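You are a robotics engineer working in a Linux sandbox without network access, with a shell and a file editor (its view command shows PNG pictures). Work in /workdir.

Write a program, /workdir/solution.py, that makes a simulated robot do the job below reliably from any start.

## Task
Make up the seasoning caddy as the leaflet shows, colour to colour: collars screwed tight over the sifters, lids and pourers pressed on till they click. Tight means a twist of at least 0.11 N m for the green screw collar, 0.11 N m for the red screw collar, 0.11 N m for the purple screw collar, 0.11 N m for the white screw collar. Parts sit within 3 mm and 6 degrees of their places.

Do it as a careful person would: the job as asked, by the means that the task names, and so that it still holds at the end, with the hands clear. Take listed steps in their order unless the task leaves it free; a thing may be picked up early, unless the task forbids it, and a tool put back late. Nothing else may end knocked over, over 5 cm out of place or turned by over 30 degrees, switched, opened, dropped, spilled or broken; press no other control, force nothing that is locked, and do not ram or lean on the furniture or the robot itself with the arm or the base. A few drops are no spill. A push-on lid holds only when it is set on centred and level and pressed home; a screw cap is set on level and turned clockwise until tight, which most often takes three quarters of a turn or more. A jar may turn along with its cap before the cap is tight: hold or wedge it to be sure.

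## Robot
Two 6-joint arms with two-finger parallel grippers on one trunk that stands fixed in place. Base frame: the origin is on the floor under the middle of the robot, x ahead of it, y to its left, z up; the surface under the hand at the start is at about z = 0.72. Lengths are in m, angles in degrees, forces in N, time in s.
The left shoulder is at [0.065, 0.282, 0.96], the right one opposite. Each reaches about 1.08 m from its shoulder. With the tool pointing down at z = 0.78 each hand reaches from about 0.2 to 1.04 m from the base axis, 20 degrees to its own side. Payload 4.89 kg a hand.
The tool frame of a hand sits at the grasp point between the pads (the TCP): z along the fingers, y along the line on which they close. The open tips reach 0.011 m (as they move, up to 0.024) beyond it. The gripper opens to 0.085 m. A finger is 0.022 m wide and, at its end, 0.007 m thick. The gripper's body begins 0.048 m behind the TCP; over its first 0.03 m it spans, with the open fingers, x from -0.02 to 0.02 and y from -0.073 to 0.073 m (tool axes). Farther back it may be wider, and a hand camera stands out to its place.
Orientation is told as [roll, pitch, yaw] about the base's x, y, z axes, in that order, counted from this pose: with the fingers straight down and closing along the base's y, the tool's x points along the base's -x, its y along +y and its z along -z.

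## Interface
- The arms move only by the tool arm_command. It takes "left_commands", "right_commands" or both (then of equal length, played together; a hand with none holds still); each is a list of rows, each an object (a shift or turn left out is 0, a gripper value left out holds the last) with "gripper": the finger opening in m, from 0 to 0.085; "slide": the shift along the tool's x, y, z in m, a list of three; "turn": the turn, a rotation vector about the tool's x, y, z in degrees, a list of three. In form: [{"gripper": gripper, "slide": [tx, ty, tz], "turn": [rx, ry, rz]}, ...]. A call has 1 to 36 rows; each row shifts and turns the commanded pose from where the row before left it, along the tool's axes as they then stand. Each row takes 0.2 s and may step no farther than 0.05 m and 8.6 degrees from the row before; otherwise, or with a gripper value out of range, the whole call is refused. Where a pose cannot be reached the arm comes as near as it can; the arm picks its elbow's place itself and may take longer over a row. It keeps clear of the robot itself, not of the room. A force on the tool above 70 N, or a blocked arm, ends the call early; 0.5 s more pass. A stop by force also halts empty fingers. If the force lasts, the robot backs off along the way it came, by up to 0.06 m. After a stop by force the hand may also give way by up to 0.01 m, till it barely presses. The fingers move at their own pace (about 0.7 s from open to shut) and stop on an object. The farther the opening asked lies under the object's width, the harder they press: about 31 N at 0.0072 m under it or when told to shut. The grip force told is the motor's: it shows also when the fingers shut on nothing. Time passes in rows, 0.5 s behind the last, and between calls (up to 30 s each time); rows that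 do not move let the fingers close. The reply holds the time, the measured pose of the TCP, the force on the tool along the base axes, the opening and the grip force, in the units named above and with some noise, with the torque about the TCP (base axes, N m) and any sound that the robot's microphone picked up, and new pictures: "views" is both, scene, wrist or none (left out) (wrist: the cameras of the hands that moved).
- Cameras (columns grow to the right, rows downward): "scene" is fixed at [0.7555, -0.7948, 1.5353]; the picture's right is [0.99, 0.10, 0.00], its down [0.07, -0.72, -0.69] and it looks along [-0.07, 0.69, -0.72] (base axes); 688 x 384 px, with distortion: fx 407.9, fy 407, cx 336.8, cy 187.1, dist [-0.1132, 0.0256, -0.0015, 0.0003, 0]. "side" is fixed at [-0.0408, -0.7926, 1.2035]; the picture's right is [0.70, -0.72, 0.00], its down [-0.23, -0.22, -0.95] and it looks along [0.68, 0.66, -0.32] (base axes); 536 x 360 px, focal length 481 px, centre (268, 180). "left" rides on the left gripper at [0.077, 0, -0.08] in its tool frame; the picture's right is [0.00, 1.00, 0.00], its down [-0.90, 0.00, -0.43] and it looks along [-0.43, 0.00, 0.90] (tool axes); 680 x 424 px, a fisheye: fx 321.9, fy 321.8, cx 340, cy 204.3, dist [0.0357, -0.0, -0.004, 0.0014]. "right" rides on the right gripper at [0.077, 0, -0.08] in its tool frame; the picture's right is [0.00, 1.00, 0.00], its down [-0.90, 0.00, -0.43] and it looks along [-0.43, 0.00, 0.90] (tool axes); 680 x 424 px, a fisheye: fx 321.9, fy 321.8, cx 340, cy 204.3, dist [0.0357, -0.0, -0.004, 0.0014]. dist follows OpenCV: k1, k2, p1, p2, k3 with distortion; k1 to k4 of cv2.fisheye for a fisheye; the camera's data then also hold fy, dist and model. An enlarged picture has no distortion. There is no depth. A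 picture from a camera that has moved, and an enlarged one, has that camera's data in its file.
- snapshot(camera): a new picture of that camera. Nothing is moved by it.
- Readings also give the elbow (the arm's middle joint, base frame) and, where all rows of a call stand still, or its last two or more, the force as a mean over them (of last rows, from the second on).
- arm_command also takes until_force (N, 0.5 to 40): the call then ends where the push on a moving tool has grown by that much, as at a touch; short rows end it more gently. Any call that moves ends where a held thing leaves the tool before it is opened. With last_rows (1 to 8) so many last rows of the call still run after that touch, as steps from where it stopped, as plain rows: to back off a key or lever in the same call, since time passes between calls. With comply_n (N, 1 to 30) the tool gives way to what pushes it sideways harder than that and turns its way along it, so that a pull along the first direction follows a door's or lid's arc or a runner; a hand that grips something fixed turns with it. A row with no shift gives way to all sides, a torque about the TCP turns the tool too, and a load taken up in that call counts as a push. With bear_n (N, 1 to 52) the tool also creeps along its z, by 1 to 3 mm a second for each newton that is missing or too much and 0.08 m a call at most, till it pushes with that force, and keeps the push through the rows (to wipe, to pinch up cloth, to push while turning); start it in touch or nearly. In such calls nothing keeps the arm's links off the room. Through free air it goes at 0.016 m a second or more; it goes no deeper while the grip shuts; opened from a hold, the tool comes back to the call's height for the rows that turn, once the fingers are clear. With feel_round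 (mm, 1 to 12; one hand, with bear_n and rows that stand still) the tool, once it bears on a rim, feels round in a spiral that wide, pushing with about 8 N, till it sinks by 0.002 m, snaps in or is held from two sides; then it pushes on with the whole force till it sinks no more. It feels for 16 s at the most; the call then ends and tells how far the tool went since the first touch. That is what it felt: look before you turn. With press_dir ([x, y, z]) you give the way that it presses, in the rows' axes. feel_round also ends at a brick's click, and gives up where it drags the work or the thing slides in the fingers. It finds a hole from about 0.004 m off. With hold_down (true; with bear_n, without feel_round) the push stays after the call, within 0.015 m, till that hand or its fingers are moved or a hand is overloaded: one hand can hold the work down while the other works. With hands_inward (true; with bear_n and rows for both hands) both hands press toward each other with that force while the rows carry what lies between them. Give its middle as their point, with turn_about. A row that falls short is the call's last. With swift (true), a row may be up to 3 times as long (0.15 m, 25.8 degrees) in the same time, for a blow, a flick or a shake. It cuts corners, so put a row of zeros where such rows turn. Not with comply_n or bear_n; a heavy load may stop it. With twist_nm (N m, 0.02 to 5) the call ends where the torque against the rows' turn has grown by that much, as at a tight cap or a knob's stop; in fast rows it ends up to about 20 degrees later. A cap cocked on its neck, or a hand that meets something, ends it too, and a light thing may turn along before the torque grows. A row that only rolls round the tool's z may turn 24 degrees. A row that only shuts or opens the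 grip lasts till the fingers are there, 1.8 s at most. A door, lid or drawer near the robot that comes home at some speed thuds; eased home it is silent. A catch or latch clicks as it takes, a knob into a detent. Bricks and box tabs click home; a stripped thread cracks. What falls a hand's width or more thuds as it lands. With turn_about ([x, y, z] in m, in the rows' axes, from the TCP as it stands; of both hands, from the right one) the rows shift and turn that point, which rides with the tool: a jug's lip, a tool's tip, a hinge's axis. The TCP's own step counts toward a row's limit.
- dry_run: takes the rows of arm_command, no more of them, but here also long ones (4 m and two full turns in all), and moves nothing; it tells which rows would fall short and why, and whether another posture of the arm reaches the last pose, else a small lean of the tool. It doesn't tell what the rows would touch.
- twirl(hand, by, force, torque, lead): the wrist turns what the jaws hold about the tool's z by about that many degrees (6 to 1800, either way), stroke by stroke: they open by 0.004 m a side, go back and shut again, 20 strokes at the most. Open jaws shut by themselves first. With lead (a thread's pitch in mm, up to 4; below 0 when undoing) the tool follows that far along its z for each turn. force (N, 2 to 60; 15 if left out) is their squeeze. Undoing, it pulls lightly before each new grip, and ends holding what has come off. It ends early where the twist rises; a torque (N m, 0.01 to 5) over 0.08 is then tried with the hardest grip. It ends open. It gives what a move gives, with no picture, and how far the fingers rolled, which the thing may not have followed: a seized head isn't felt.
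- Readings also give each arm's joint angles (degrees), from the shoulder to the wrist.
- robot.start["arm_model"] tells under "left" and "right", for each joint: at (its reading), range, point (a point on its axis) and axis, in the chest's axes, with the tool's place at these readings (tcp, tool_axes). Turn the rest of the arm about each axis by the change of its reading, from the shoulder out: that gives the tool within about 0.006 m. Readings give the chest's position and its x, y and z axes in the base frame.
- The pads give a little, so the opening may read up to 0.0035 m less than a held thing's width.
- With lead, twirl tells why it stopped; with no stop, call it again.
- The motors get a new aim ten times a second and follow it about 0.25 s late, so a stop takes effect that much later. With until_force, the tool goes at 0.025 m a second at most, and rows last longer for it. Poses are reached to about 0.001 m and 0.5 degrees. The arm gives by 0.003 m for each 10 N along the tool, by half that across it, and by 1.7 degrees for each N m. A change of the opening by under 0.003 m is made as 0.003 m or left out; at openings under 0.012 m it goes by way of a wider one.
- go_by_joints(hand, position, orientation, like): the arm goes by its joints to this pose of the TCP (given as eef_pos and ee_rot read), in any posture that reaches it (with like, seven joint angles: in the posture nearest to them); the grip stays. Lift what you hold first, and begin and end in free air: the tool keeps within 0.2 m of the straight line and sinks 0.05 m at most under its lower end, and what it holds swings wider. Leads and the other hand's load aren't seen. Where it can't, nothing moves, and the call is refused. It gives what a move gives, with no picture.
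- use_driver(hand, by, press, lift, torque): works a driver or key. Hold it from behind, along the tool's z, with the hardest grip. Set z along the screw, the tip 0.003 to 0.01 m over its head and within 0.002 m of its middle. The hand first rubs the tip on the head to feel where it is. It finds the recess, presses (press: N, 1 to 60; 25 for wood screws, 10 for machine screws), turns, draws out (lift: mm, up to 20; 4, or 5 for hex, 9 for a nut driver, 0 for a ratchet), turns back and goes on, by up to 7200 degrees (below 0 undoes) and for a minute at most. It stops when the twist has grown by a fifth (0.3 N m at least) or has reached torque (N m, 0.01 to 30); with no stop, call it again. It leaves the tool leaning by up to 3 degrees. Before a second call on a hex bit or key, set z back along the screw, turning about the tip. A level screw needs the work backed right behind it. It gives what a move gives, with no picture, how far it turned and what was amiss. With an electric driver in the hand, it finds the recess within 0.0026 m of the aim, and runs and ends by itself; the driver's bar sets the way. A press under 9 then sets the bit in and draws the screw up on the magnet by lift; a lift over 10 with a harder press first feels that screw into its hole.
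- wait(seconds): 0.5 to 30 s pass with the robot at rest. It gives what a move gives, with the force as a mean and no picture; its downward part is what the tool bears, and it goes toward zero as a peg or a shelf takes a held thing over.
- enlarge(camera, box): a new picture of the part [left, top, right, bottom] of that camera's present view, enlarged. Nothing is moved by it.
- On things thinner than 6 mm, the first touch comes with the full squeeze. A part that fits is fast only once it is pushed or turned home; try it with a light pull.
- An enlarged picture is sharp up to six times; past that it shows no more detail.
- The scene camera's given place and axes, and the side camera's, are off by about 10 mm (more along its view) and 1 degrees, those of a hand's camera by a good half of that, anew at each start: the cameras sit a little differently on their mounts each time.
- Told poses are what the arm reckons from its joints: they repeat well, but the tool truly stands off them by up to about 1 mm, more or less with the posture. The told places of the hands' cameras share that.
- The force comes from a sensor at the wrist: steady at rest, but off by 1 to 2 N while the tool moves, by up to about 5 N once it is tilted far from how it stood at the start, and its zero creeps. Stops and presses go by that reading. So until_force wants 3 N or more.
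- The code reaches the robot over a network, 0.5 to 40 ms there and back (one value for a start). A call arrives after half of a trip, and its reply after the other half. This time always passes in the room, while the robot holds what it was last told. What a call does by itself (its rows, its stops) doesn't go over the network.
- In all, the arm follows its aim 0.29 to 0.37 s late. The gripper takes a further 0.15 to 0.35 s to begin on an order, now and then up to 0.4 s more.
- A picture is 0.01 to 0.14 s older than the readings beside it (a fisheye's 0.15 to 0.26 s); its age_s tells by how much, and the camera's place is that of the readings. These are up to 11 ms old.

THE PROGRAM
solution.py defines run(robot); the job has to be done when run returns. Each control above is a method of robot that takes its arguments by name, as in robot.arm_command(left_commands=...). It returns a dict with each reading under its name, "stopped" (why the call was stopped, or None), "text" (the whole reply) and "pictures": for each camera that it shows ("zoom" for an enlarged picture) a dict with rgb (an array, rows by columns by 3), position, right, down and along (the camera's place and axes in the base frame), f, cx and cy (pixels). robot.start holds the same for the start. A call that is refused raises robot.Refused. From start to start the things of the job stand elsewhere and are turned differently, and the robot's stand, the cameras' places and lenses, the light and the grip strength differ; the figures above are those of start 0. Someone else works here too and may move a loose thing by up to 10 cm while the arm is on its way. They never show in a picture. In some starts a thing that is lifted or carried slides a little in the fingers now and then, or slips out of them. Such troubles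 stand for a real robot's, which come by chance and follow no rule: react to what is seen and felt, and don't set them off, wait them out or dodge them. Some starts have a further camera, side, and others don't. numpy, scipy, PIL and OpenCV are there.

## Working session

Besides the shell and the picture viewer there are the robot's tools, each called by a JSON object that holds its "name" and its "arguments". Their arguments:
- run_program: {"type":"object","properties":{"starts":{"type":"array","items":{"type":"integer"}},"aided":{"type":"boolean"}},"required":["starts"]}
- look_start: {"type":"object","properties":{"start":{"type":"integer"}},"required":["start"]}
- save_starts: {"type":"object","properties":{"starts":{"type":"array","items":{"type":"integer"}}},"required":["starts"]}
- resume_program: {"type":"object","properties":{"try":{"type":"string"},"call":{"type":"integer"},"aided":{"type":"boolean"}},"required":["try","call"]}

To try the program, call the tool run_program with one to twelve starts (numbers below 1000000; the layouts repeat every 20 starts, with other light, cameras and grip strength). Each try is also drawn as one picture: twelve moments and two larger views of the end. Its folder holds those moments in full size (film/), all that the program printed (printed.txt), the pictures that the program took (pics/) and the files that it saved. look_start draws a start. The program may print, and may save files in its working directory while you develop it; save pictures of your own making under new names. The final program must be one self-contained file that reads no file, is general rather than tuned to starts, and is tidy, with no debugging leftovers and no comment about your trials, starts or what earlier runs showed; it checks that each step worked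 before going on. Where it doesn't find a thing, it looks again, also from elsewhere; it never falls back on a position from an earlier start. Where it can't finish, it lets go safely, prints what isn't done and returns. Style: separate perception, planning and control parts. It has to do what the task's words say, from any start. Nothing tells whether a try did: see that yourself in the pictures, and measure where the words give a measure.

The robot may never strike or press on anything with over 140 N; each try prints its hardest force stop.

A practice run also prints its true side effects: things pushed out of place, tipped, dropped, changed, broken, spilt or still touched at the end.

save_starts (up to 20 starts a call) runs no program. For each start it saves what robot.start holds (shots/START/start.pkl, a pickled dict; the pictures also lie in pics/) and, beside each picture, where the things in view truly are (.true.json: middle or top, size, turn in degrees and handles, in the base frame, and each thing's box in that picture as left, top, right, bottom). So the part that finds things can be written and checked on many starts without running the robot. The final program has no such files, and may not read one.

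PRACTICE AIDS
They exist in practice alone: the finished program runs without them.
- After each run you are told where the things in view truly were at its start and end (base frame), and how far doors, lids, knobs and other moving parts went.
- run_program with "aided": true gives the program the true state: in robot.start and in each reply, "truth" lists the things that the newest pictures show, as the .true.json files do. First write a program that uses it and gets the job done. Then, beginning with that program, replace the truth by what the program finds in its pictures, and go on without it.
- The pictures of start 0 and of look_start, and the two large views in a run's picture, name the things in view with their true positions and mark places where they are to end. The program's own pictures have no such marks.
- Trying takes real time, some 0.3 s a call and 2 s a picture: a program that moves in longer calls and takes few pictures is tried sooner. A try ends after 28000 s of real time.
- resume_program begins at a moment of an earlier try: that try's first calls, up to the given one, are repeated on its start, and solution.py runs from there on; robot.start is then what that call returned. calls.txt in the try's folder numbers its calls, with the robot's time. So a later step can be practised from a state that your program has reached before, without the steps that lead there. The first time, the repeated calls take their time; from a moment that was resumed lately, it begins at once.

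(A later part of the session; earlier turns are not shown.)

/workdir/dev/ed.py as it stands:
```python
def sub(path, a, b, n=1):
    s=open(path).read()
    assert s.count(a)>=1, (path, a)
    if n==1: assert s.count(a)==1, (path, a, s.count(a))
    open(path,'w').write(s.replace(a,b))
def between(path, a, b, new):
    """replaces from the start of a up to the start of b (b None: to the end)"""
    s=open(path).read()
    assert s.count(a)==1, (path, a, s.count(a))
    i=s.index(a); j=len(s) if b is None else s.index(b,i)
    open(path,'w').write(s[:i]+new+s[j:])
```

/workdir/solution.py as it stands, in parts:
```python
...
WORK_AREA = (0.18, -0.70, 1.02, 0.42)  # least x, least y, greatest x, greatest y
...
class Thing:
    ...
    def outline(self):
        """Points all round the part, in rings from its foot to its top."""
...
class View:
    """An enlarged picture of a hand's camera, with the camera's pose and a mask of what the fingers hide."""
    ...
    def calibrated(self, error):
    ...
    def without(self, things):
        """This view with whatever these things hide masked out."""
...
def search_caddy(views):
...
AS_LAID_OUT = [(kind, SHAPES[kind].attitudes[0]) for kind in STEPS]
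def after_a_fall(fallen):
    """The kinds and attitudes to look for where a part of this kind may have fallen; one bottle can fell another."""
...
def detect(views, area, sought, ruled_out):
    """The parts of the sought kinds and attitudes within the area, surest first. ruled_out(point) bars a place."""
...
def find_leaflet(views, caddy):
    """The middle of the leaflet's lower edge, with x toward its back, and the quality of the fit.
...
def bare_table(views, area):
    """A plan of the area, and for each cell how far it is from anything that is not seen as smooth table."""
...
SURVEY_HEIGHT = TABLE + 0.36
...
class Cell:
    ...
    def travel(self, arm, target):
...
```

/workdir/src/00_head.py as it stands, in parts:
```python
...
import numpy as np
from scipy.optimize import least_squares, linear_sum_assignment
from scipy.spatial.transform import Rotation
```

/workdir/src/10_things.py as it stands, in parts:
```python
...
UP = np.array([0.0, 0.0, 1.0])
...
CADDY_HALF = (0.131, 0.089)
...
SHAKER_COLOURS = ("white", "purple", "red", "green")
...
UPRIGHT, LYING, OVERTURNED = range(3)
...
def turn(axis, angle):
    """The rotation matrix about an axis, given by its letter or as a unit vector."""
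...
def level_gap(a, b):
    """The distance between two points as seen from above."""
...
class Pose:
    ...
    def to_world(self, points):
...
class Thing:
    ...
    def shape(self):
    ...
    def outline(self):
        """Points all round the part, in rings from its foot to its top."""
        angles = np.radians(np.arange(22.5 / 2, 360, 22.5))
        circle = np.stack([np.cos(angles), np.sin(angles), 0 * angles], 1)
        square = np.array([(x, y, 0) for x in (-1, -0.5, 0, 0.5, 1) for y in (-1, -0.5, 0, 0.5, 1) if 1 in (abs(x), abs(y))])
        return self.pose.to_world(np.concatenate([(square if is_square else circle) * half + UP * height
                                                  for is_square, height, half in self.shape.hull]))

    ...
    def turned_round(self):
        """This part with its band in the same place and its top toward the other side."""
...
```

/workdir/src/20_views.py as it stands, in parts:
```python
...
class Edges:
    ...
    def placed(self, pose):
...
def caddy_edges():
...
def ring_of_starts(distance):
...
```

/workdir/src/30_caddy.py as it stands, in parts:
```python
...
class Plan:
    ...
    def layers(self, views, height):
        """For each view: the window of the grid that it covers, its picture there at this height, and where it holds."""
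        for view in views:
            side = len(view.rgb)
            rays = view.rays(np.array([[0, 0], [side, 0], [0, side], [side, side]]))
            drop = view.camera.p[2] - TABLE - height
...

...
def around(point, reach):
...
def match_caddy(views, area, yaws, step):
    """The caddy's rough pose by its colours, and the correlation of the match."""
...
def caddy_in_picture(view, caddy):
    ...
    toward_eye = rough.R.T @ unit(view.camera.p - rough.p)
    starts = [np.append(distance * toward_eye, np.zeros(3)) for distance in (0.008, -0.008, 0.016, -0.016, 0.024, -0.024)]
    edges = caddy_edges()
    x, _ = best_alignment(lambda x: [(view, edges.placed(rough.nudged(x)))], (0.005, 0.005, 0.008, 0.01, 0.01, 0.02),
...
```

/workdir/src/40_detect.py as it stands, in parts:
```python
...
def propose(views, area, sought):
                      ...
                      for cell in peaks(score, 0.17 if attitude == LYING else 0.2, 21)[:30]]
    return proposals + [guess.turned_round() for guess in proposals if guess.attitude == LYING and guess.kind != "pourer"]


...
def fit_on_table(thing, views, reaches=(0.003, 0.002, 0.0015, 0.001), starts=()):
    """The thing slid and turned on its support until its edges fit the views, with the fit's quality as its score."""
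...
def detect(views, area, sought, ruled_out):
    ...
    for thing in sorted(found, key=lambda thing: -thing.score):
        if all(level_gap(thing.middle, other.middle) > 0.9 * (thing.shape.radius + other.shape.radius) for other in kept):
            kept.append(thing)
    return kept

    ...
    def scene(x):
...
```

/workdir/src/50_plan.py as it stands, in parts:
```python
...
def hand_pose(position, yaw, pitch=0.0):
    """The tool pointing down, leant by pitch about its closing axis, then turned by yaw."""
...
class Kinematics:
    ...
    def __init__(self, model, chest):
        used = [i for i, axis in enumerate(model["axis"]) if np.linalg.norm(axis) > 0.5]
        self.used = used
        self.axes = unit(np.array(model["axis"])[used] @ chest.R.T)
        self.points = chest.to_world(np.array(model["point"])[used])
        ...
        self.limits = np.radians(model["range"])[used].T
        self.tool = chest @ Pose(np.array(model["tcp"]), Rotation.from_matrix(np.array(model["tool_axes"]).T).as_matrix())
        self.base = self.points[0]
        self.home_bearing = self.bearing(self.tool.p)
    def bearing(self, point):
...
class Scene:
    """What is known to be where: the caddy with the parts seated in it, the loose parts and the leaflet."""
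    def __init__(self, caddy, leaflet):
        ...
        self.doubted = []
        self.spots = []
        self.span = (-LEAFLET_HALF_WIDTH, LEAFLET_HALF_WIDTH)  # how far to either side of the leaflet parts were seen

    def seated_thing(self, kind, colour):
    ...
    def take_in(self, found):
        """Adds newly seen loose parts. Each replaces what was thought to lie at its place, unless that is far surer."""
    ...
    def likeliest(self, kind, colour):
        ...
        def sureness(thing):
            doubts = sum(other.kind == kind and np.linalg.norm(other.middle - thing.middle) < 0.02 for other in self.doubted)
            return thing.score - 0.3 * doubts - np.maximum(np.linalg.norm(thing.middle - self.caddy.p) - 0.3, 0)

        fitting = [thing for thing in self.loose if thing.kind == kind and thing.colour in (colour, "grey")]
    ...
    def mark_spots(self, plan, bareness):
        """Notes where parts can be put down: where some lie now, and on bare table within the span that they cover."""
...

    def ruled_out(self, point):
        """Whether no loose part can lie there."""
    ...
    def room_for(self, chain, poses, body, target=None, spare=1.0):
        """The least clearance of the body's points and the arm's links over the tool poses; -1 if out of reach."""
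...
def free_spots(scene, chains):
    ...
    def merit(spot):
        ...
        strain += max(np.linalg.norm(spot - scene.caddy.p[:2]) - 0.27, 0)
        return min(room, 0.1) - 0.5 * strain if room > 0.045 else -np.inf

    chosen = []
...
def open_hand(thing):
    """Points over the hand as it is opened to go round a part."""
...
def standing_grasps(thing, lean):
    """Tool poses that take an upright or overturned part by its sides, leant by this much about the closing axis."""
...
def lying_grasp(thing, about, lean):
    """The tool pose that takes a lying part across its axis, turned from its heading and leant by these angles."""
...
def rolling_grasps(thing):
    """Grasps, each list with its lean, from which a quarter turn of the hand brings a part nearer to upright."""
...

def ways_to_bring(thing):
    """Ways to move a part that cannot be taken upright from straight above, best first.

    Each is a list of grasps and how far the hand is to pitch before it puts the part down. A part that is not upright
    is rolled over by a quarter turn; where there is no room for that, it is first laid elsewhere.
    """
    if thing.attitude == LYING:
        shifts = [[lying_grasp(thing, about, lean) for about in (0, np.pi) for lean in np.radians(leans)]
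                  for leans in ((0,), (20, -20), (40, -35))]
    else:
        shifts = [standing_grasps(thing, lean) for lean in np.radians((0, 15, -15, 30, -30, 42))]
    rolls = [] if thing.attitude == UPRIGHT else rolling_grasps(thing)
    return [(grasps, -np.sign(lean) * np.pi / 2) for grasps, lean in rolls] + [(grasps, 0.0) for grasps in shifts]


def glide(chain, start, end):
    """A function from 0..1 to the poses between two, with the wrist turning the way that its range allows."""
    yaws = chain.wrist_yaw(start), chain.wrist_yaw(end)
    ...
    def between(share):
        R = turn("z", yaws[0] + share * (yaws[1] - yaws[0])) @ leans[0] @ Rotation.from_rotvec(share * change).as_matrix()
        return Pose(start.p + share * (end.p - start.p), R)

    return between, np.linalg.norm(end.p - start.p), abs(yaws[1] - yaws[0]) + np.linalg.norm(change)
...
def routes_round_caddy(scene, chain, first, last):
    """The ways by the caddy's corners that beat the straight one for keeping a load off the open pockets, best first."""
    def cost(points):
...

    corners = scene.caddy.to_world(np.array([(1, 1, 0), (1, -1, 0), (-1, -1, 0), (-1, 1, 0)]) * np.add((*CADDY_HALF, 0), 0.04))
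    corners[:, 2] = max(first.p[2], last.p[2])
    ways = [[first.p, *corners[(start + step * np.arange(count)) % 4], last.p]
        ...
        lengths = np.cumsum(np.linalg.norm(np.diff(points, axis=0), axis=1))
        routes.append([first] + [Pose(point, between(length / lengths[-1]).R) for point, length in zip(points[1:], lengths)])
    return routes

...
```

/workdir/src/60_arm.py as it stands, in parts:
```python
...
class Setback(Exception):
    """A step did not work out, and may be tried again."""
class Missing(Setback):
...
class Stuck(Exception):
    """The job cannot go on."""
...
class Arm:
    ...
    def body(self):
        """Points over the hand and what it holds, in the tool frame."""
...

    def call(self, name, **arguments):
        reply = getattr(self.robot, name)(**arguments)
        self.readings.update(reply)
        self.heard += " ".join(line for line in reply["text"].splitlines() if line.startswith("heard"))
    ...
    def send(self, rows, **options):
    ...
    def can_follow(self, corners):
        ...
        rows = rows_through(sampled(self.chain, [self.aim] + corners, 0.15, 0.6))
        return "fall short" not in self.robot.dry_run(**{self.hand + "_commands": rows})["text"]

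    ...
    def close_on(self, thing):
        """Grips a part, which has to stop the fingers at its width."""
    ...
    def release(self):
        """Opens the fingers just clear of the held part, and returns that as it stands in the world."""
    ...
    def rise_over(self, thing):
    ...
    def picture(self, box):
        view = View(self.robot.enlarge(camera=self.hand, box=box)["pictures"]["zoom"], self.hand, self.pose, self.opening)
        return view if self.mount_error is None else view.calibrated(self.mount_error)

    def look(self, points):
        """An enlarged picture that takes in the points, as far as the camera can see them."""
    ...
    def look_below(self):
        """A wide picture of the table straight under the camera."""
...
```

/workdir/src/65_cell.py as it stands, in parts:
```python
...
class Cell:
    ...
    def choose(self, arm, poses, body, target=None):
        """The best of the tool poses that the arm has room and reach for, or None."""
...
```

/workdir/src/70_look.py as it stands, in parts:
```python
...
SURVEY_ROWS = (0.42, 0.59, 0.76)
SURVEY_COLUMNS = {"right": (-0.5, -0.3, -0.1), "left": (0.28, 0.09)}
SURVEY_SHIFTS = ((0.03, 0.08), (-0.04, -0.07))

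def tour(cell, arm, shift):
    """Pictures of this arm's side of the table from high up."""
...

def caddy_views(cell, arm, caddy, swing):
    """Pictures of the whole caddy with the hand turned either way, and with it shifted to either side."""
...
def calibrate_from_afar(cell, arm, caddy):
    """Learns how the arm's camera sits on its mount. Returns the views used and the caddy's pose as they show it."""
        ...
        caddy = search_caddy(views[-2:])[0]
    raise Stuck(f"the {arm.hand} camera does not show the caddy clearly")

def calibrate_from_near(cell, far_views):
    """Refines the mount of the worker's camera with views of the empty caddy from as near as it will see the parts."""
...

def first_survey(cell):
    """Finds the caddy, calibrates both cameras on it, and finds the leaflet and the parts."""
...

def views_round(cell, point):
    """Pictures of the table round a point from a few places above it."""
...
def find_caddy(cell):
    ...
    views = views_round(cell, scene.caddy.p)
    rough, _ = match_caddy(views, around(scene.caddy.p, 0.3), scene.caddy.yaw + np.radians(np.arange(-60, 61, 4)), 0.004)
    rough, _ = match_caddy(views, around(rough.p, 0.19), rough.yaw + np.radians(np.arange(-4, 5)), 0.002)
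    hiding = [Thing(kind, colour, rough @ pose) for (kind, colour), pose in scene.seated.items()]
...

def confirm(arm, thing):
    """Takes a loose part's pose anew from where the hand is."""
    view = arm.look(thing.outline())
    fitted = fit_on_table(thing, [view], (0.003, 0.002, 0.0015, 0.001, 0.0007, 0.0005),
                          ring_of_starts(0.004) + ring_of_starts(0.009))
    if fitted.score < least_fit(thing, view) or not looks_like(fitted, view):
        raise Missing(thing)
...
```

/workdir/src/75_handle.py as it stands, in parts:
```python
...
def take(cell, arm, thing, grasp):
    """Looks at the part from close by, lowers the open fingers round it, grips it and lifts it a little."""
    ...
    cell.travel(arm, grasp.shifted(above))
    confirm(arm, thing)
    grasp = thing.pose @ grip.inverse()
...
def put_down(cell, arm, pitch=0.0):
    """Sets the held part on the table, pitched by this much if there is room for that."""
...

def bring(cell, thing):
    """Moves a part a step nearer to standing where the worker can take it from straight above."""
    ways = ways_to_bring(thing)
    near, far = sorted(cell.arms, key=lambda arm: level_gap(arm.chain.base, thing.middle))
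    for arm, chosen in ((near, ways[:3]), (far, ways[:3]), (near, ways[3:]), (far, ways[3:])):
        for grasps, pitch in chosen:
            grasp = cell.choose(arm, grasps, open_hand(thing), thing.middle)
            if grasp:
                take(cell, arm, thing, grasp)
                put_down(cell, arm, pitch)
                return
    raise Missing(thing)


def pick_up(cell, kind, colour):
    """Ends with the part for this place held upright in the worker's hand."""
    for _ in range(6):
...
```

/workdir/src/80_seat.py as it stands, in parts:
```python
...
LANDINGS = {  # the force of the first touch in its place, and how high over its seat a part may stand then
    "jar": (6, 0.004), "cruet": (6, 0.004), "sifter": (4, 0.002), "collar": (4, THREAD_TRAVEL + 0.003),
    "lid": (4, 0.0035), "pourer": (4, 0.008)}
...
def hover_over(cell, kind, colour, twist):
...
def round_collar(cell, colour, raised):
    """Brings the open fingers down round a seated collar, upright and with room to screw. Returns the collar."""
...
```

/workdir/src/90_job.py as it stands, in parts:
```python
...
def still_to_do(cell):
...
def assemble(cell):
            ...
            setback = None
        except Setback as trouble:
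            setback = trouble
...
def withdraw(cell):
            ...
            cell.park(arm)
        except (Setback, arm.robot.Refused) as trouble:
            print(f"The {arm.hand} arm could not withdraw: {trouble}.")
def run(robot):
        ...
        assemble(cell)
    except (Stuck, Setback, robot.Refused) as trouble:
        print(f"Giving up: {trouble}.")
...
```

View /workdir/v/a.png

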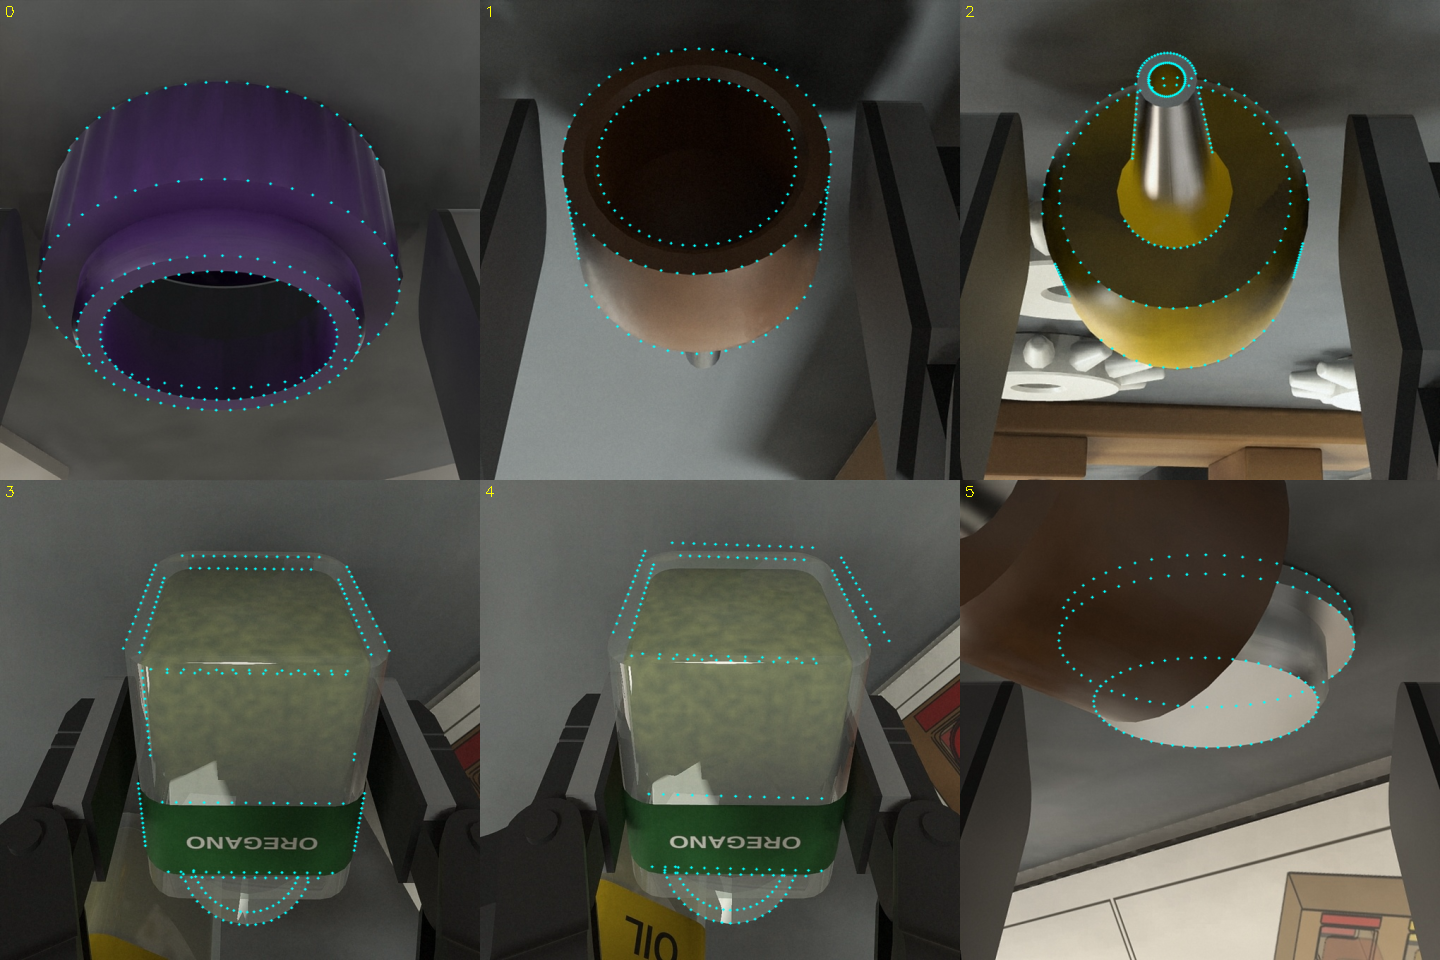

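```bash
cd /workdir; export PYTHONPATH=$PYTHONPATH:dev; python3 - <<'EOF'
from ed import *
sub('src/70_look.py','''    fitted = fit_on_table(thing, [view], (0.003, 0.002, 0.0015, 0.001, 0.0007, 0.0005),
                          ring_of_starts(0.004) + ring_of_starts(0.009))
''','''    fitted = fit_on_table(thing, [view], (0.003, 0.002, 0.0015, 0.001, 0.001),
                          ring_of_starts(0.004) + ring_of_starts(0.009))
''')
between('src/50_plan.py','def ways_to_bring','def glide','''def ways_to_bring(thing):
    """Groups of ways to move a part that cannot be taken upright from straight above, best first.

    A way is a list of grasps and how far the hand is to pitch before it puts the part down. A part that is not upright
    is rolled over by a quarter turn; where there is no room for that, it is first laid elsewhere.
    """
    if thing.attitude == LYING:
        shifts = [([lying_grasp(thing, about, lean) for about in (0, np.pi) for lean in np.radians(leans)], 0.0)
                  for leans in ((0,), (20, -20), (40, -35))]
    else:
        shifts = [(standing_grasps(thing, lean), 0.0) for lean in np.radians((0, 15, -15, 30, -30, 42))]
    rolls = [(grasps, -np.sign(lean) * np.pi / 2) for grasps, lean in rolling_grasps(thing)]
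    half = len(shifts) // 2
    return [rolls * (thing.attitude != UPRIGHT), shifts[:half], shifts[half:]]


''')
between('src/75_handle.py','def bring','def pick_up','''def bring(cell, thing):
    """Moves a part a step nearer to standing where the worker can take it from straight above."""
    arms = sorted(cell.arms, key=lambda arm: level_gap(arm.chain.base, thing.middle))
    for ways, arm in itertools.product(ways_to_bring(thing), arms):
        for grasps, pitch in ways:
            grasp = cell.choose(arm, grasps, open_hand(thing), thing.middle)
            if grasp:
                take(cell, arm, thing, grasp)
                if not pitch:
                    cell.scene.unhandy.append(thing.middle)
                put_down(cell, arm, pitch)
                return
    raise Missing(thing)


''')
sub('src/50_plan.py','''        self.spots = []
''','''        self.spots = []
        self.unhandy = []  # places from which a part had to be shifted before it could be worked on
''')
sub('src/50_plan.py','''        return min(room, 0.1) - 0.5 * strain if room > 0.045 else -np.inf
''','''        failures = sum(level_gap(spot, place) < 0.04 for place in scene.unhandy)
        return min(room, 0.1) - 0.5 * strain - 0.03 * failures if room > 0.045 else -np.inf
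''')
sub('src/80_seat.py','"jar": (6, 0.004), "cruet": (6, 0.004)','"jar": (6, 0.008), "cruet": (6, 0.008)')
EOF
sed -n '/^def ways_to_bring/,/^def glide/p' src/50_plan.py | tail -8
for k in " top " " hand " " caddy "; do echo "== $k"; grep -H " pic .*$k" runs/02[57]_start*/trace.txt | python3 -c "
import sys,re
R=[(float(re.search(r' q ([0-9.]+)',l).group(1)),l.strip()[5:170].replace('/trace.txt','')) for l in sys.stdin]
R.sort(); print(len(R)); [print(l) for q,l in R[:12]]"; done
```

```text
    else:
        shifts = [(standing_grasps(thing, lean), 0.0) for lean in np.radians((0, 15, -15, 30, -30, 42))]
    rolls = [(grasps, -np.sign(lean) * np.pi / 2) for grasps, lean in rolling_grasps(thing)]
    half = len(shifts) // 2
    return [rolls * (thing.attitude != UPRIGHT), shifts[:half], shifts[half:]]


def glide(chain, start, end):
==  top 
919
027_start50: pic 112 top white jar [530.7, -198.5, 730.0] d [-0.1, 0.1] -3.2 q 0.6
027_start55: pic 192 top brown pourer [655.5, -250.1, 842.0] d [1.0, 0.3] 0.0 q 0.61
025_start43: pic 217 top yellow pourer [575.8, -100.0, 842.0] d [1.0, 0.8] 0.0 q 0.63
027_start48: pic 104 top white jar [605.8, -131.9, 730.0] d [0.3, -0.2] -4.4 q 0.63
027_start55: pic 130 top green jar [576.4, -167.0, 730.0] d [1.9, -0.4] -2.1 q 0.63
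025_start43: pic 155 top purple lid [657.0, -20.2, 822.0] d [0.1, -0.7] 0.0 q 0.64
025_start33: pic 209 top brown pourer [707.8, -150.2, 842.0] d [0.7, 0.5] 0.0 q 0.65
027_start50: pic 113 top white jar [530.0, -199.2, 730.0] d [-0.8, -0.6] 0.1 q 0.65
025_start33: pic 225 top yellow pourer [625.2, -149.9, 842.0] d [1.0, 0.4] 0.0 q 0.66
025_start41: pic 149 top white lid [705.3, -181.0, 822.0] d [-0.2, -0.7] 0.0 q 0.66
025_start42: pic 139 top white lid [651.8, -281.8, 822.0] d [0.1, -0.2] 0.0 q 0.66
027_start48: pic 124 top red jar [522.7, -131.2, 730.0] d [0.3, 0.7] -3.4 q 0.66
==  hand 
1673
027_start52: pic 63 hand green jar [33.9, 0.5, 14.9] d [-0.5, 0.5, 0.0] [0.0, 0.0, 0.3] q 0.36 w 0.0479
027_start52: pic 64 hand green jar [34.0, -0.1, 14.1] d [0.2, -0.6, -0.8] [-0.1, 0.7, -0.5] q 0.45 w 0.0479
027_start54: pic 124 hand white collar [-0.5, 0.2, 18.9] d [-0.8, 0.1, -6.0] [-0.1, 2.6, 0.0] q 0.56 w 0.0452
027_start52: pic 209 hand brown pourer [15.2, -0.0, 21.5] d [0.3, -0.0, 0.0] [0.0, 0.0, 0.1] q 0.61 w 0.0283
027_start52: pic 67 hand green jar [26.0, -0.4, 45.4] d [1.2, -0.4, -1.1] [0.3, 1.8, 0.0] q 0.67 w 0.0479
027_start53: pic 199 hand brown pourer [13.2, -0.4, 24.8] d [-1.4, -0.4, 3.0] [0.3, -0.4, -0.9] q 0.67 w 0.0284
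025_start35: pic 190 hand brown pourer [13.2, 0.2, 21.6] d [0.2, 0.2, 0.0] [-0.0, -0.0, 0.3] q 0.68 w 0.0284
025_start43: pic 189 hand brown pourer [11.9, -0.1, 17.0] d [-0.0, 0.1, 0.0] [-0.0, -0.0, -0.4] q 0.69 w 0.0281
027_start50: pic 218 hand yellow pourer [13.9, -0.2, 17.4] d [0.0, -0.2, 0.0] [-0.0, 0.0, -0.4] q 0.69 w 0.0284
027_start55: pic 179 hand brown pourer [15.0, 0.3, 22.6] d [-0.2, 0.3, 0.0] [-0.0, -0.0, -0.0] q 0.69 w 0.0285
027_start47: pic 176 hand brown cruet [0.4, -0.1, 83.6] d [-0.1, 0.0, 0.0] [0.0, -0.0, 0.2] q 0.7 w 0.048
027_start49: pic 216 hand brown pourer [8.8, 0.6, 34.0] d [-0.0, 0.6, 0.0] [0.0, -0.0, -0.1] q 0.7 w 0.0285
==  caddy 
458
027_start50: pic 130 caddy [490.8, -116.9] d [0.3, -0.5] 0.0 q 0.74
027_start50: pic 30 caddy [490.4, -116.6] d [0.3, -0.1] -0.4 q 0.76
025_start35: pic 57 caddy [633.1, -227.7] d [-1.7, -0.5] 0.1 q 0.82
025_start42: pic 211 caddy [613.5, -198.7] d [-0.0, 0.2] 0.0 q 0.83
025_start37: pic 206 caddy [514.0, -149.8] d [-0.1, 0.0] 0.0 q 0.84
025_start40: pic 128 caddy [614.9, -100.0] d [-0.9, 0.1] 0.0 q 0.84
027_start48: pic 129 caddy [564.5, -50.1] d [-0.1, -0.2] -0.4 q 0.84
027_start50: pic 196 caddy [490.6, -116.7] d [0.2, -0.3] 0.0 q 0.84
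027_start52: pic 148 caddy [614.5, -150.0] d [-0.0, -0.4] 0.0 q 0.84
025_start40: pic 91 caddy [614.9, -100.2] d [-1.1, -0.2] 0.0 q 0.85
025_start43: pic 213 caddy [615.8, -100.8] d [0.2, -0.7] -0.0 q 0.85
027_start50: pic 68 caddy [490.4, -116.7] d [-0.3, 0.4] -0.2 q 0.85
```

```bash
cd /workdir; grep -h "twirl" runs/027_start48/trace.txt | cut -c1-420 | head -5
```

```text
    629.3 twirl {'hand': 'right', 'by': 1260, 'force': 20, 'torque': 0.25, 'lead': 3.0} [605.7, -131.9, 830.6] F [0.1, -1.2, -0.7] T [0.16, 0.0, 0.01] w 0.0688 ['fingers rolled: 717.0', 'strokes: 7', 'stopped: the twist at the wrist rose to the torque asked for']
    754.8 twirl {'hand': 'right', 'by': 1260, 'force': 20, 'torque': 0.25, 'lead': 3.0} [606.1, 31.8, 831.3] F [0.1, -0.4, -0.4] T [0.05, 0.0, 0.01] w 0.068 ['fingers rolled: 790.0', 'strokes: 7', 'stopped: the twist at the wrist rose to the torque asked for']
    883.9 twirl {'hand': 'right', 'by': 1260, 'force': 20, 'torque': 0.25, 'lead': 3.0} [522.8, -131.1, 830.7] F [-0.2, -1.0, -0.4] T [0.14, -0.04, 0.0] w 0.0671 ['fingers rolled: 781.0', 'strokes: 7', 'stopped: the twist at the wrist rose to the torque asked for']
    1009.3 twirl {'hand': 'right', 'by': 1260, 'force': 20, 'torque': 0.25, 'lead': 3.0} [524.8, 32.8, 831.5] F [-0.3, -0.6, -0.5] T [0.08, -0.05, 0.0] w 0.0688 ['fingers rolled: 729.0', 'strokes: 7', 'stopped: the twist at the wrist rose to the torque asked for']
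```

View /workdir/runs/027_start52/film.png

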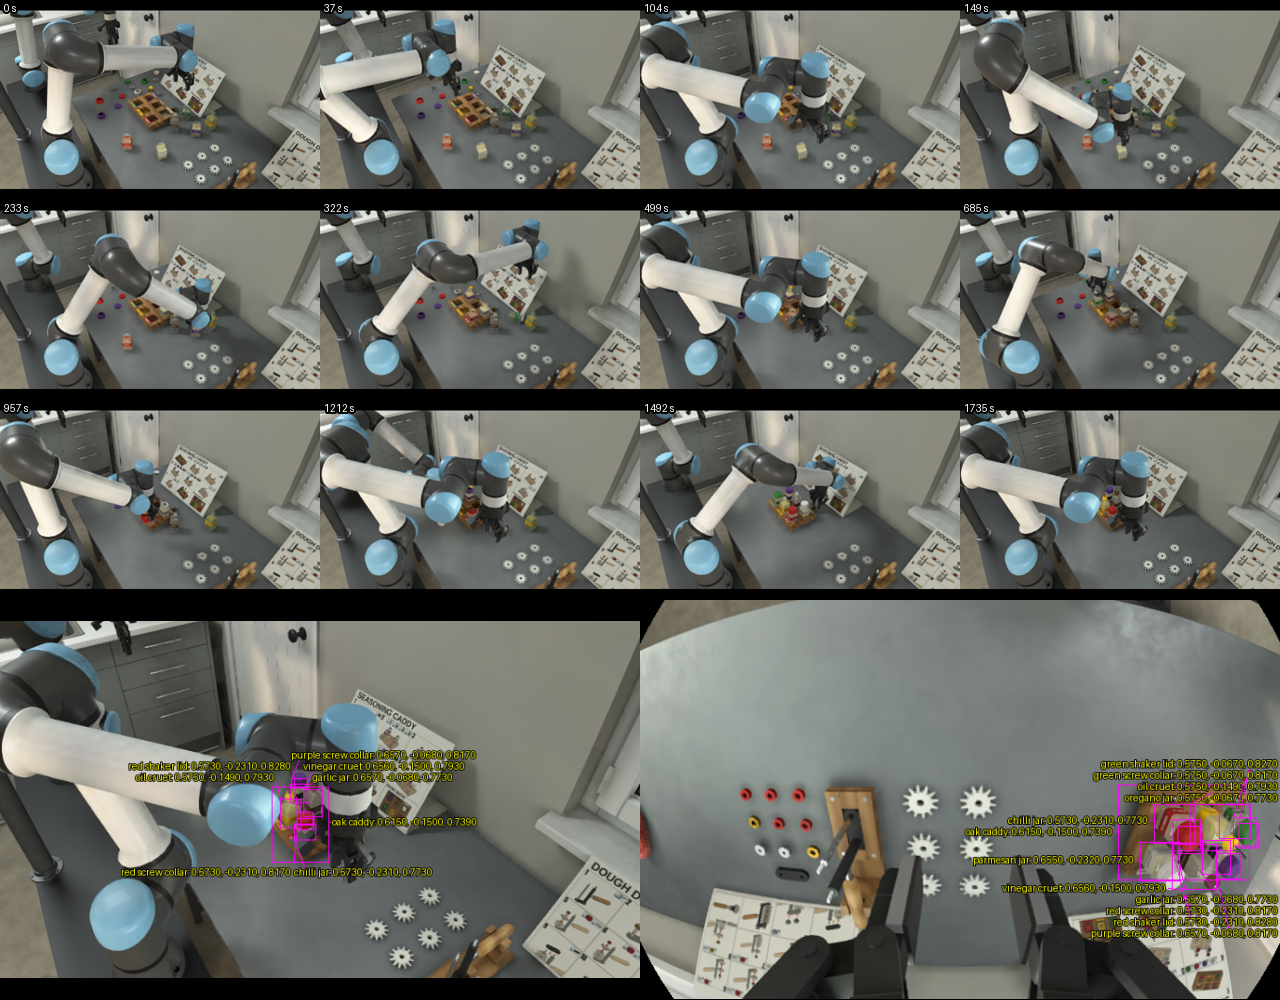

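```bash
cd /workdir; export PYTHONPATH=$PYTHONPATH:dev
python3 - <<'EOF'
from ed import *
# refused calls are setbacks
sub('src/60_arm.py','''    def call(self, name, **arguments):
        reply = getattr(self.robot, name)(**arguments)
''','''    def ask(self, name, **arguments):
        try:
            return getattr(self.robot, name)(**arguments)
        except self.robot.Refused as refusal:
            raise Setback(f"the robot refused a call: {refusal}") from refusal

    def call(self, name, **arguments):
        """A call that moves the arm; its readings and sounds are kept."""
        reply = self.ask(name, **arguments)
''')
sub('src/60_arm.py','self.robot.dry_run(**{self.hand + "_commands": rows})["text"]','self.ask("dry_run", **{self.hand + "_commands": rows})["text"]')
sub('src/60_arm.py','''        view = View(self.robot.enlarge(camera=self.hand, box=box)["pictures"]["zoom"], self.hand, self.pose, self.opening)
''','''        reply = self.ask("enlarge", camera=self.hand, box=box)
        view = View(reply["pictures"]["zoom"], self.hand, self.pose, self.opening)
''')
sub('src/90_job.py','except (Setback, arm.robot.Refused) as trouble','except Setback as trouble')
sub('src/90_job.py','except (Stuck, Setback, robot.Refused) as trouble','except Stuck as trouble')
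# the first survey is repeated from elsewhere
sub('src/70_look.py','raise Stuck(f"the {arm.hand} camera does not show','raise Setback(f"the {arm.hand} camera does not show')
between('src/70_look.py','def first_survey','def views_round','''def learn_scene(cell, views):
    """Finds the caddy in views of the whole table, calibrates both cameras on it, and finds the leaflet and parts."""
    caddy, _ = search_caddy(views)
    cell.arms.sort(key=lambda arm: np.linalg.norm(arm.chain.base - caddy.p))
    far_views, caddy = calibrate_from_afar(cell, cell.worker, caddy)
    calibrate_from_afar(cell, cell.arms[1], caddy)
    errors = {arm.hand: arm.mount_error for arm in cell.arms}
    views = [view.calibrated(errors[view.hand]) for view in views]
    leaflet, quality = find_leaflet(views, caddy)
    if quality < 0.3:
        raise Setback("the leaflet, which the arms have to keep clear of, is not to be seen")
    cell.scene = Scene(caddy, leaflet)
    cell.scene.take_in(detect(views, WORK_AREA, AS_LAID_OUT, cell.scene.ruled_out))
    cell.scene.mark_spots(*bare_table(views, WORK_AREA))
    calibrate_from_near(cell, far_views)


def first_survey(cell):
    for shift in ((0, 0), *SURVEY_SHIFTS):
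        try:
            learn_scene(cell, tour(cell, shift))
            return
        except Setback as trouble:
            print(f"Looking again: {trouble}.")
    raise Stuck("the pictures do not show where things stand")


def survey_again(cell, shift, kind):
    cell.scene.take_in(detect(tour(cell, shift), WORK_AREA, after_a_fall(kind), cell.scene.ruled_out))


''')
between('src/70_look.py','def tour','def caddy_views','''def tour(cell, shift):
    """Pictures of the whole table from high up; each arm takes those of its side, the worker last."""
    views = []
    for arm in cell.arms[::-1]:
        for index, y in enumerate(SURVEY_COLUMNS[arm.hand]):
            for x in SURVEY_ROWS[::(-1) ** index]:
                spot = hand_pose((x + shift[0], y + shift[1], SURVEY_HEIGHT), 0)
                if cell.scene is None or cell.scene.room_for(arm.chain, [spot], arm.body()) > 0.02:
                    cell.travel(arm, spot)
                    views.append(arm.look_below())
    return views


''')
sub('src/70_look.py','''def confirm(arm, thing):
    """Takes a loose part's pose anew from where the hand is."""
    view = arm.look(thing.outline())
''','''def confirm(scene, arm, thing):
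    """Takes a loose part's pose anew from where the hand is."""
    view = arm.look(thing.outline())
    view = view.without(scene.in_front_of(thing, view.camera.p))
''')
sub('src/50_plan.py','''    def ruled_out(self, point):''','''    def in_front_of(self, thing, eye):
        """The other loose parts that lie between the eye and this one, as seen from above."""
        return [other for other in self.loose if other is not thing
                and max(level_gap(other.middle, eye), level_gap(other.middle, thing.middle)) < level_gap(thing.middle, eye)]

    def ruled_out(self, point):''')
import re
s=open('src/75_handle.py').read().replace('confirm(arm, thing)','confirm(cell.scene, arm, thing)'); open('src/75_handle.py','w').write(s)
EOF
./build.sh; awk 'length>120{print FILENAME":"FNR": "length}' src/*.py; python3 - <<'EOF'
import ast,re,collections
s=open('/workdir/solution.py').read(); t=ast.parse(s)
names=[]
for n in ast.walk(t):
    if isinstance(n,(ast.FunctionDef,ast.ClassDef)): names.append(n.name)
for n in t.body:
    if isinstance(n,ast.Assign):
        for x in n.targets: names+= [y.id for y in ast.walk(x) if isinstance(y,ast.Name)]
    if isinstance(n,(ast.Import,ast.ImportFrom)): names+=[a.asname or a.name for a in n.names]
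for n in ast.walk(t):
    if isinstance(n,ast.Attribute) and isinstance(n.ctx,ast.Store): names.append(n.attr)
print([n for n in set(names) if len(re.findall(r'\b'+n+r'\b',s))<2])
for f in ast.walk(t):
    if isinstance(f,ast.FunctionDef):
        loads={n.id for n in ast.walk(f) if isinstance(n,ast.Name) and isinstance(n.ctx,ast.Load)}
        st={n.id for n in ast.walk(f) if isinstance(n,ast.Name) and isinstance(n.ctx,ast.Store)}|{a.arg for a in f.args.args}
        u=st-loads-{'_','self'}
        if u: print(f.name,u)
print(len(s.splitlines()))
EOF
```

```text
src/10_things.py:187: 125
src/30_caddy.py:14: 121
src/30_caddy.py:122: 122
src/40_detect.py:86: 122
src/40_detect.py:260: 122
src/50_plan.py:31: 122
src/50_plan.py:146: 125
src/50_plan.py:164: 124
src/50_plan.py:331: 122
src/50_plan.py:355: 121
src/50_plan.py:360: 127
src/50_plan.py:368: 125
src/70_look.py:138: 121
['__matmul__', 'linear_sum_assignment', '__str__']
2240
```

```bash
cd /workdir; export PYTHONPATH=$PYTHONPATH:dev; python3 - <<'EOF'
from ed import *
sub('src/00_head.py','import least_squares, linear_sum_assignment','import least_squares')
sub('src/10_things.py','''        square = np.array([(x, y, 0) for x in (-1, -0.5, 0, 0.5, 1) for y in (-1, -0.5, 0, 0.5, 1) if 1 in (abs(x), abs(y))])
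''','''        marks = (-1, -0.5, 0, 0.5, 1)
        square = np.array([(x, y, 0) for x in marks for y in marks if 1 in (abs(x), abs(y))])
''')
sub('src/30_caddy.py','"""For each view: the window of the grid that it covers, its picture there at this height, and where it holds."""','"""For each view: the window of the grid that it covers, its picture at this height, and where that holds."""')
sub('src/30_caddy.py','''    starts = [np.append(distance * toward_eye, np.zeros(3)) for distance in (0.008, -0.008, 0.016, -0.016, 0.024, -0.024)]
''','''    starts = [np.append(0.008 * steps * toward_eye, np.zeros(3)) for steps in (1, -1, 2, -2, 3, -3)]
''')
sub('src/40_detect.py','''    return proposals + [guess.turned_round() for guess in proposals if guess.attitude == LYING and guess.kind != "pourer"]
''','''    two_way = [guess for guess in proposals if guess.attitude == LYING and guess.kind != "pourer"]
    return proposals + [guess.turned_round() for guess in two_way]
''')
sub('src/40_detect.py','''        if all(level_gap(thing.middle, other.middle) > 0.9 * (thing.shape.radius + other.shape.radius) for other in kept):
''','''        if all(level_gap(thing.middle, other.middle) > 0.9 * (thing.shape.radius + other.shape.radius)
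               for other in kept):
''')
sub('src/50_plan.py','''        self.used = used
''','')
sub('src/50_plan.py','''        self.tool = chest @ Pose(np.array(model["tcp"]), Rotation.from_matrix(np.array(model["tool_axes"]).T).as_matrix())
''','''        tool_axes = Rotation.from_matrix(np.array(model["tool_axes"]).T).as_matrix()
        self.tool = chest @ Pose(np.array(model["tcp"]), tool_axes)
''')
sub('src/50_plan.py','''            doubts = sum(other.kind == kind and np.linalg.norm(other.middle - thing.middle) < 0.02 for other in self.doubted)
''','''            doubts = sum(other.kind == kind and np.linalg.norm(other.middle - thing.middle) < 0.02
                         for other in self.doubted)
''')
sub('src/50_plan.py','''        return [other for other in self.loose if other is not thing
                and max(level_gap(other.middle, eye), level_gap(other.middle, thing.middle)) < level_gap(thing.middle, eye)]
''','''        reach = level_gap(thing.middle, eye)
        return [other for other in self.loose
                if other is not thing and max(level_gap(other.middle, end) for end in (eye, thing.middle)) < reach]
''')
sub('src/50_plan.py','''        R = turn("z", yaws[0] + share * (yaws[1] - yaws[0])) @ leans[0] @ Rotation.from_rotvec(share * change).as_matrix()
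        return Pose(start.p + share * (end.p - start.p), R)
''','''        lean = leans[0] @ Rotation.from_rotvec(share * change).as_matrix()
        return Pose(start.p + share * (end.p - start.p), turn("z", yaws[0] + share * (yaws[1] - yaws[0])) @ lean)
''')
sub('src/50_plan.py','"""The ways by the caddy\'s corners that beat the straight one for keeping a load off the open pockets, best first."""','"""The ways by the caddy\'s corners that keep a load off the open pockets better than the straight one does."""')
sub('src/50_plan.py','''    corners = scene.caddy.to_world(np.array([(1, 1, 0), (1, -1, 0), (-1, -1, 0), (-1, 1, 0)]) * np.add((*CADDY_HALF, 0), 0.04))
''','''    x, y = np.add(CADDY_HALF, 0.04)
    corners = scene.caddy.to_world([(x, y, 0), (x, -y, 0), (-x, -y, 0), (-x, y, 0)])
''')
sub('src/50_plan.py','''        routes.append([first] + [Pose(point, between(length / lengths[-1]).R) for point, length in zip(points[1:], lengths)])
''','''        shares = lengths / lengths[-1]
        routes.append([first] + [Pose(point, between(share).R) for point, share in zip(points[1:], shares)])
''')
sub('src/70_look.py','''    rough, _ = match_caddy(views, around(scene.caddy.p, 0.3), scene.caddy.yaw + np.radians(np.arange(-60, 61, 4)), 0.004)
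''','''    yaws = scene.caddy.yaw + np.radians(np.arange(-60, 61, 4))
    rough, _ = match_caddy(views, around(scene.caddy.p, 0.3), yaws, 0.004)
''')
EOF
grep -n "\.used" src/*.py dev/hook.py; awk 'length>120{print FILENAME":"FNR": "length}' src/*.py
cat > dev/e11.py <<'EOF'
# end inspection: close pictures, and in some starts the torque at which each collar comes undone
_withdraw = withdraw
def withdraw(cell):
    try:
        arm, scene = cell.worker, cell.scene
        if not still_to_do(cell):
            ims = []
            for tw in (60, -120):
                for twist in (tw, tw + 40, tw - 40):
                    yaw = arm.chain.bearing(scene.caddy.p) + np.radians(twist)
                    spot = hand_pose(scene.caddy.p + UP * 0.24 + turn('z', yaw) @ (-0.06, 0, 0), yaw)
                    if scene.room_for(arm.chain, [spot], arm.body()) > 0.02:
                        cell.travel(arm, spot); pts = caddy_edges().placed(scene.caddy).points
                        ims.append(arm.look(np.concatenate([pts, pts + UP * 0.1])).rgb); break
            cv2.imwrite('end.jpg', np.hstack(ims)[..., ::-1])
            if int(scene.caddy.p[0] * 1e4) % 4 == 0:
                for colour in SHAKER_COLOURS:
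                    hover_over(cell, 'collar', colour, 0); arm.close_on(round_collar(cell, colour, 0.0)); T = []
                    for _ in range(9):
                        r = arm.send([{'turn': [0, 0, -3]}, {}, {}]); T.append(r[arm.hand + '_ft_torque'][2])
                    arm.aim = arm.pose; print('undo', colour, T); arm.rise_over(arm.release())
    except Exception: traceback.print_exc()
    _withdraw(cell)
EOF
./build.sh dev/hook.py dev/e11.py; rm -rf old/src_e; cp -r src old/src_e; python3 dev/t7.py runs/027_start44 runs/027_start51; python3 dev/t19.py | head -3 | cut -c1-200
```

```text
027_start44 missing [] extra [] low [('brown pourer', 0.98), ('purple collar', 0.88)] spots 38 11.5
027_start51 missing [] extra [] low [('yellow pourer', 1.06), ('brown pourer', 0.91)] spots 79 11.9
Traceback (most recent call last):
  File "/workdir/dev/t19.py", line 8, in <module>
    for name,end in (('caddy',hand_pose(pocket_pose(sc.caddy,colour).p+UP*.2,g.yaw)),('table',Pose(np.append(free_spots(sc,{c})[1],g.p[2]+.04),g.R))):
                                                                                                             ~~~~~~~~~~^^^^^^^^
  File "<string>", line 1249, in free_spots
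  File "<string>", line 1249, in <genexpr>
  File "<string>", line 1245, in merit
AttributeError: 'Scene' object has no attribute 'unhandy'
```

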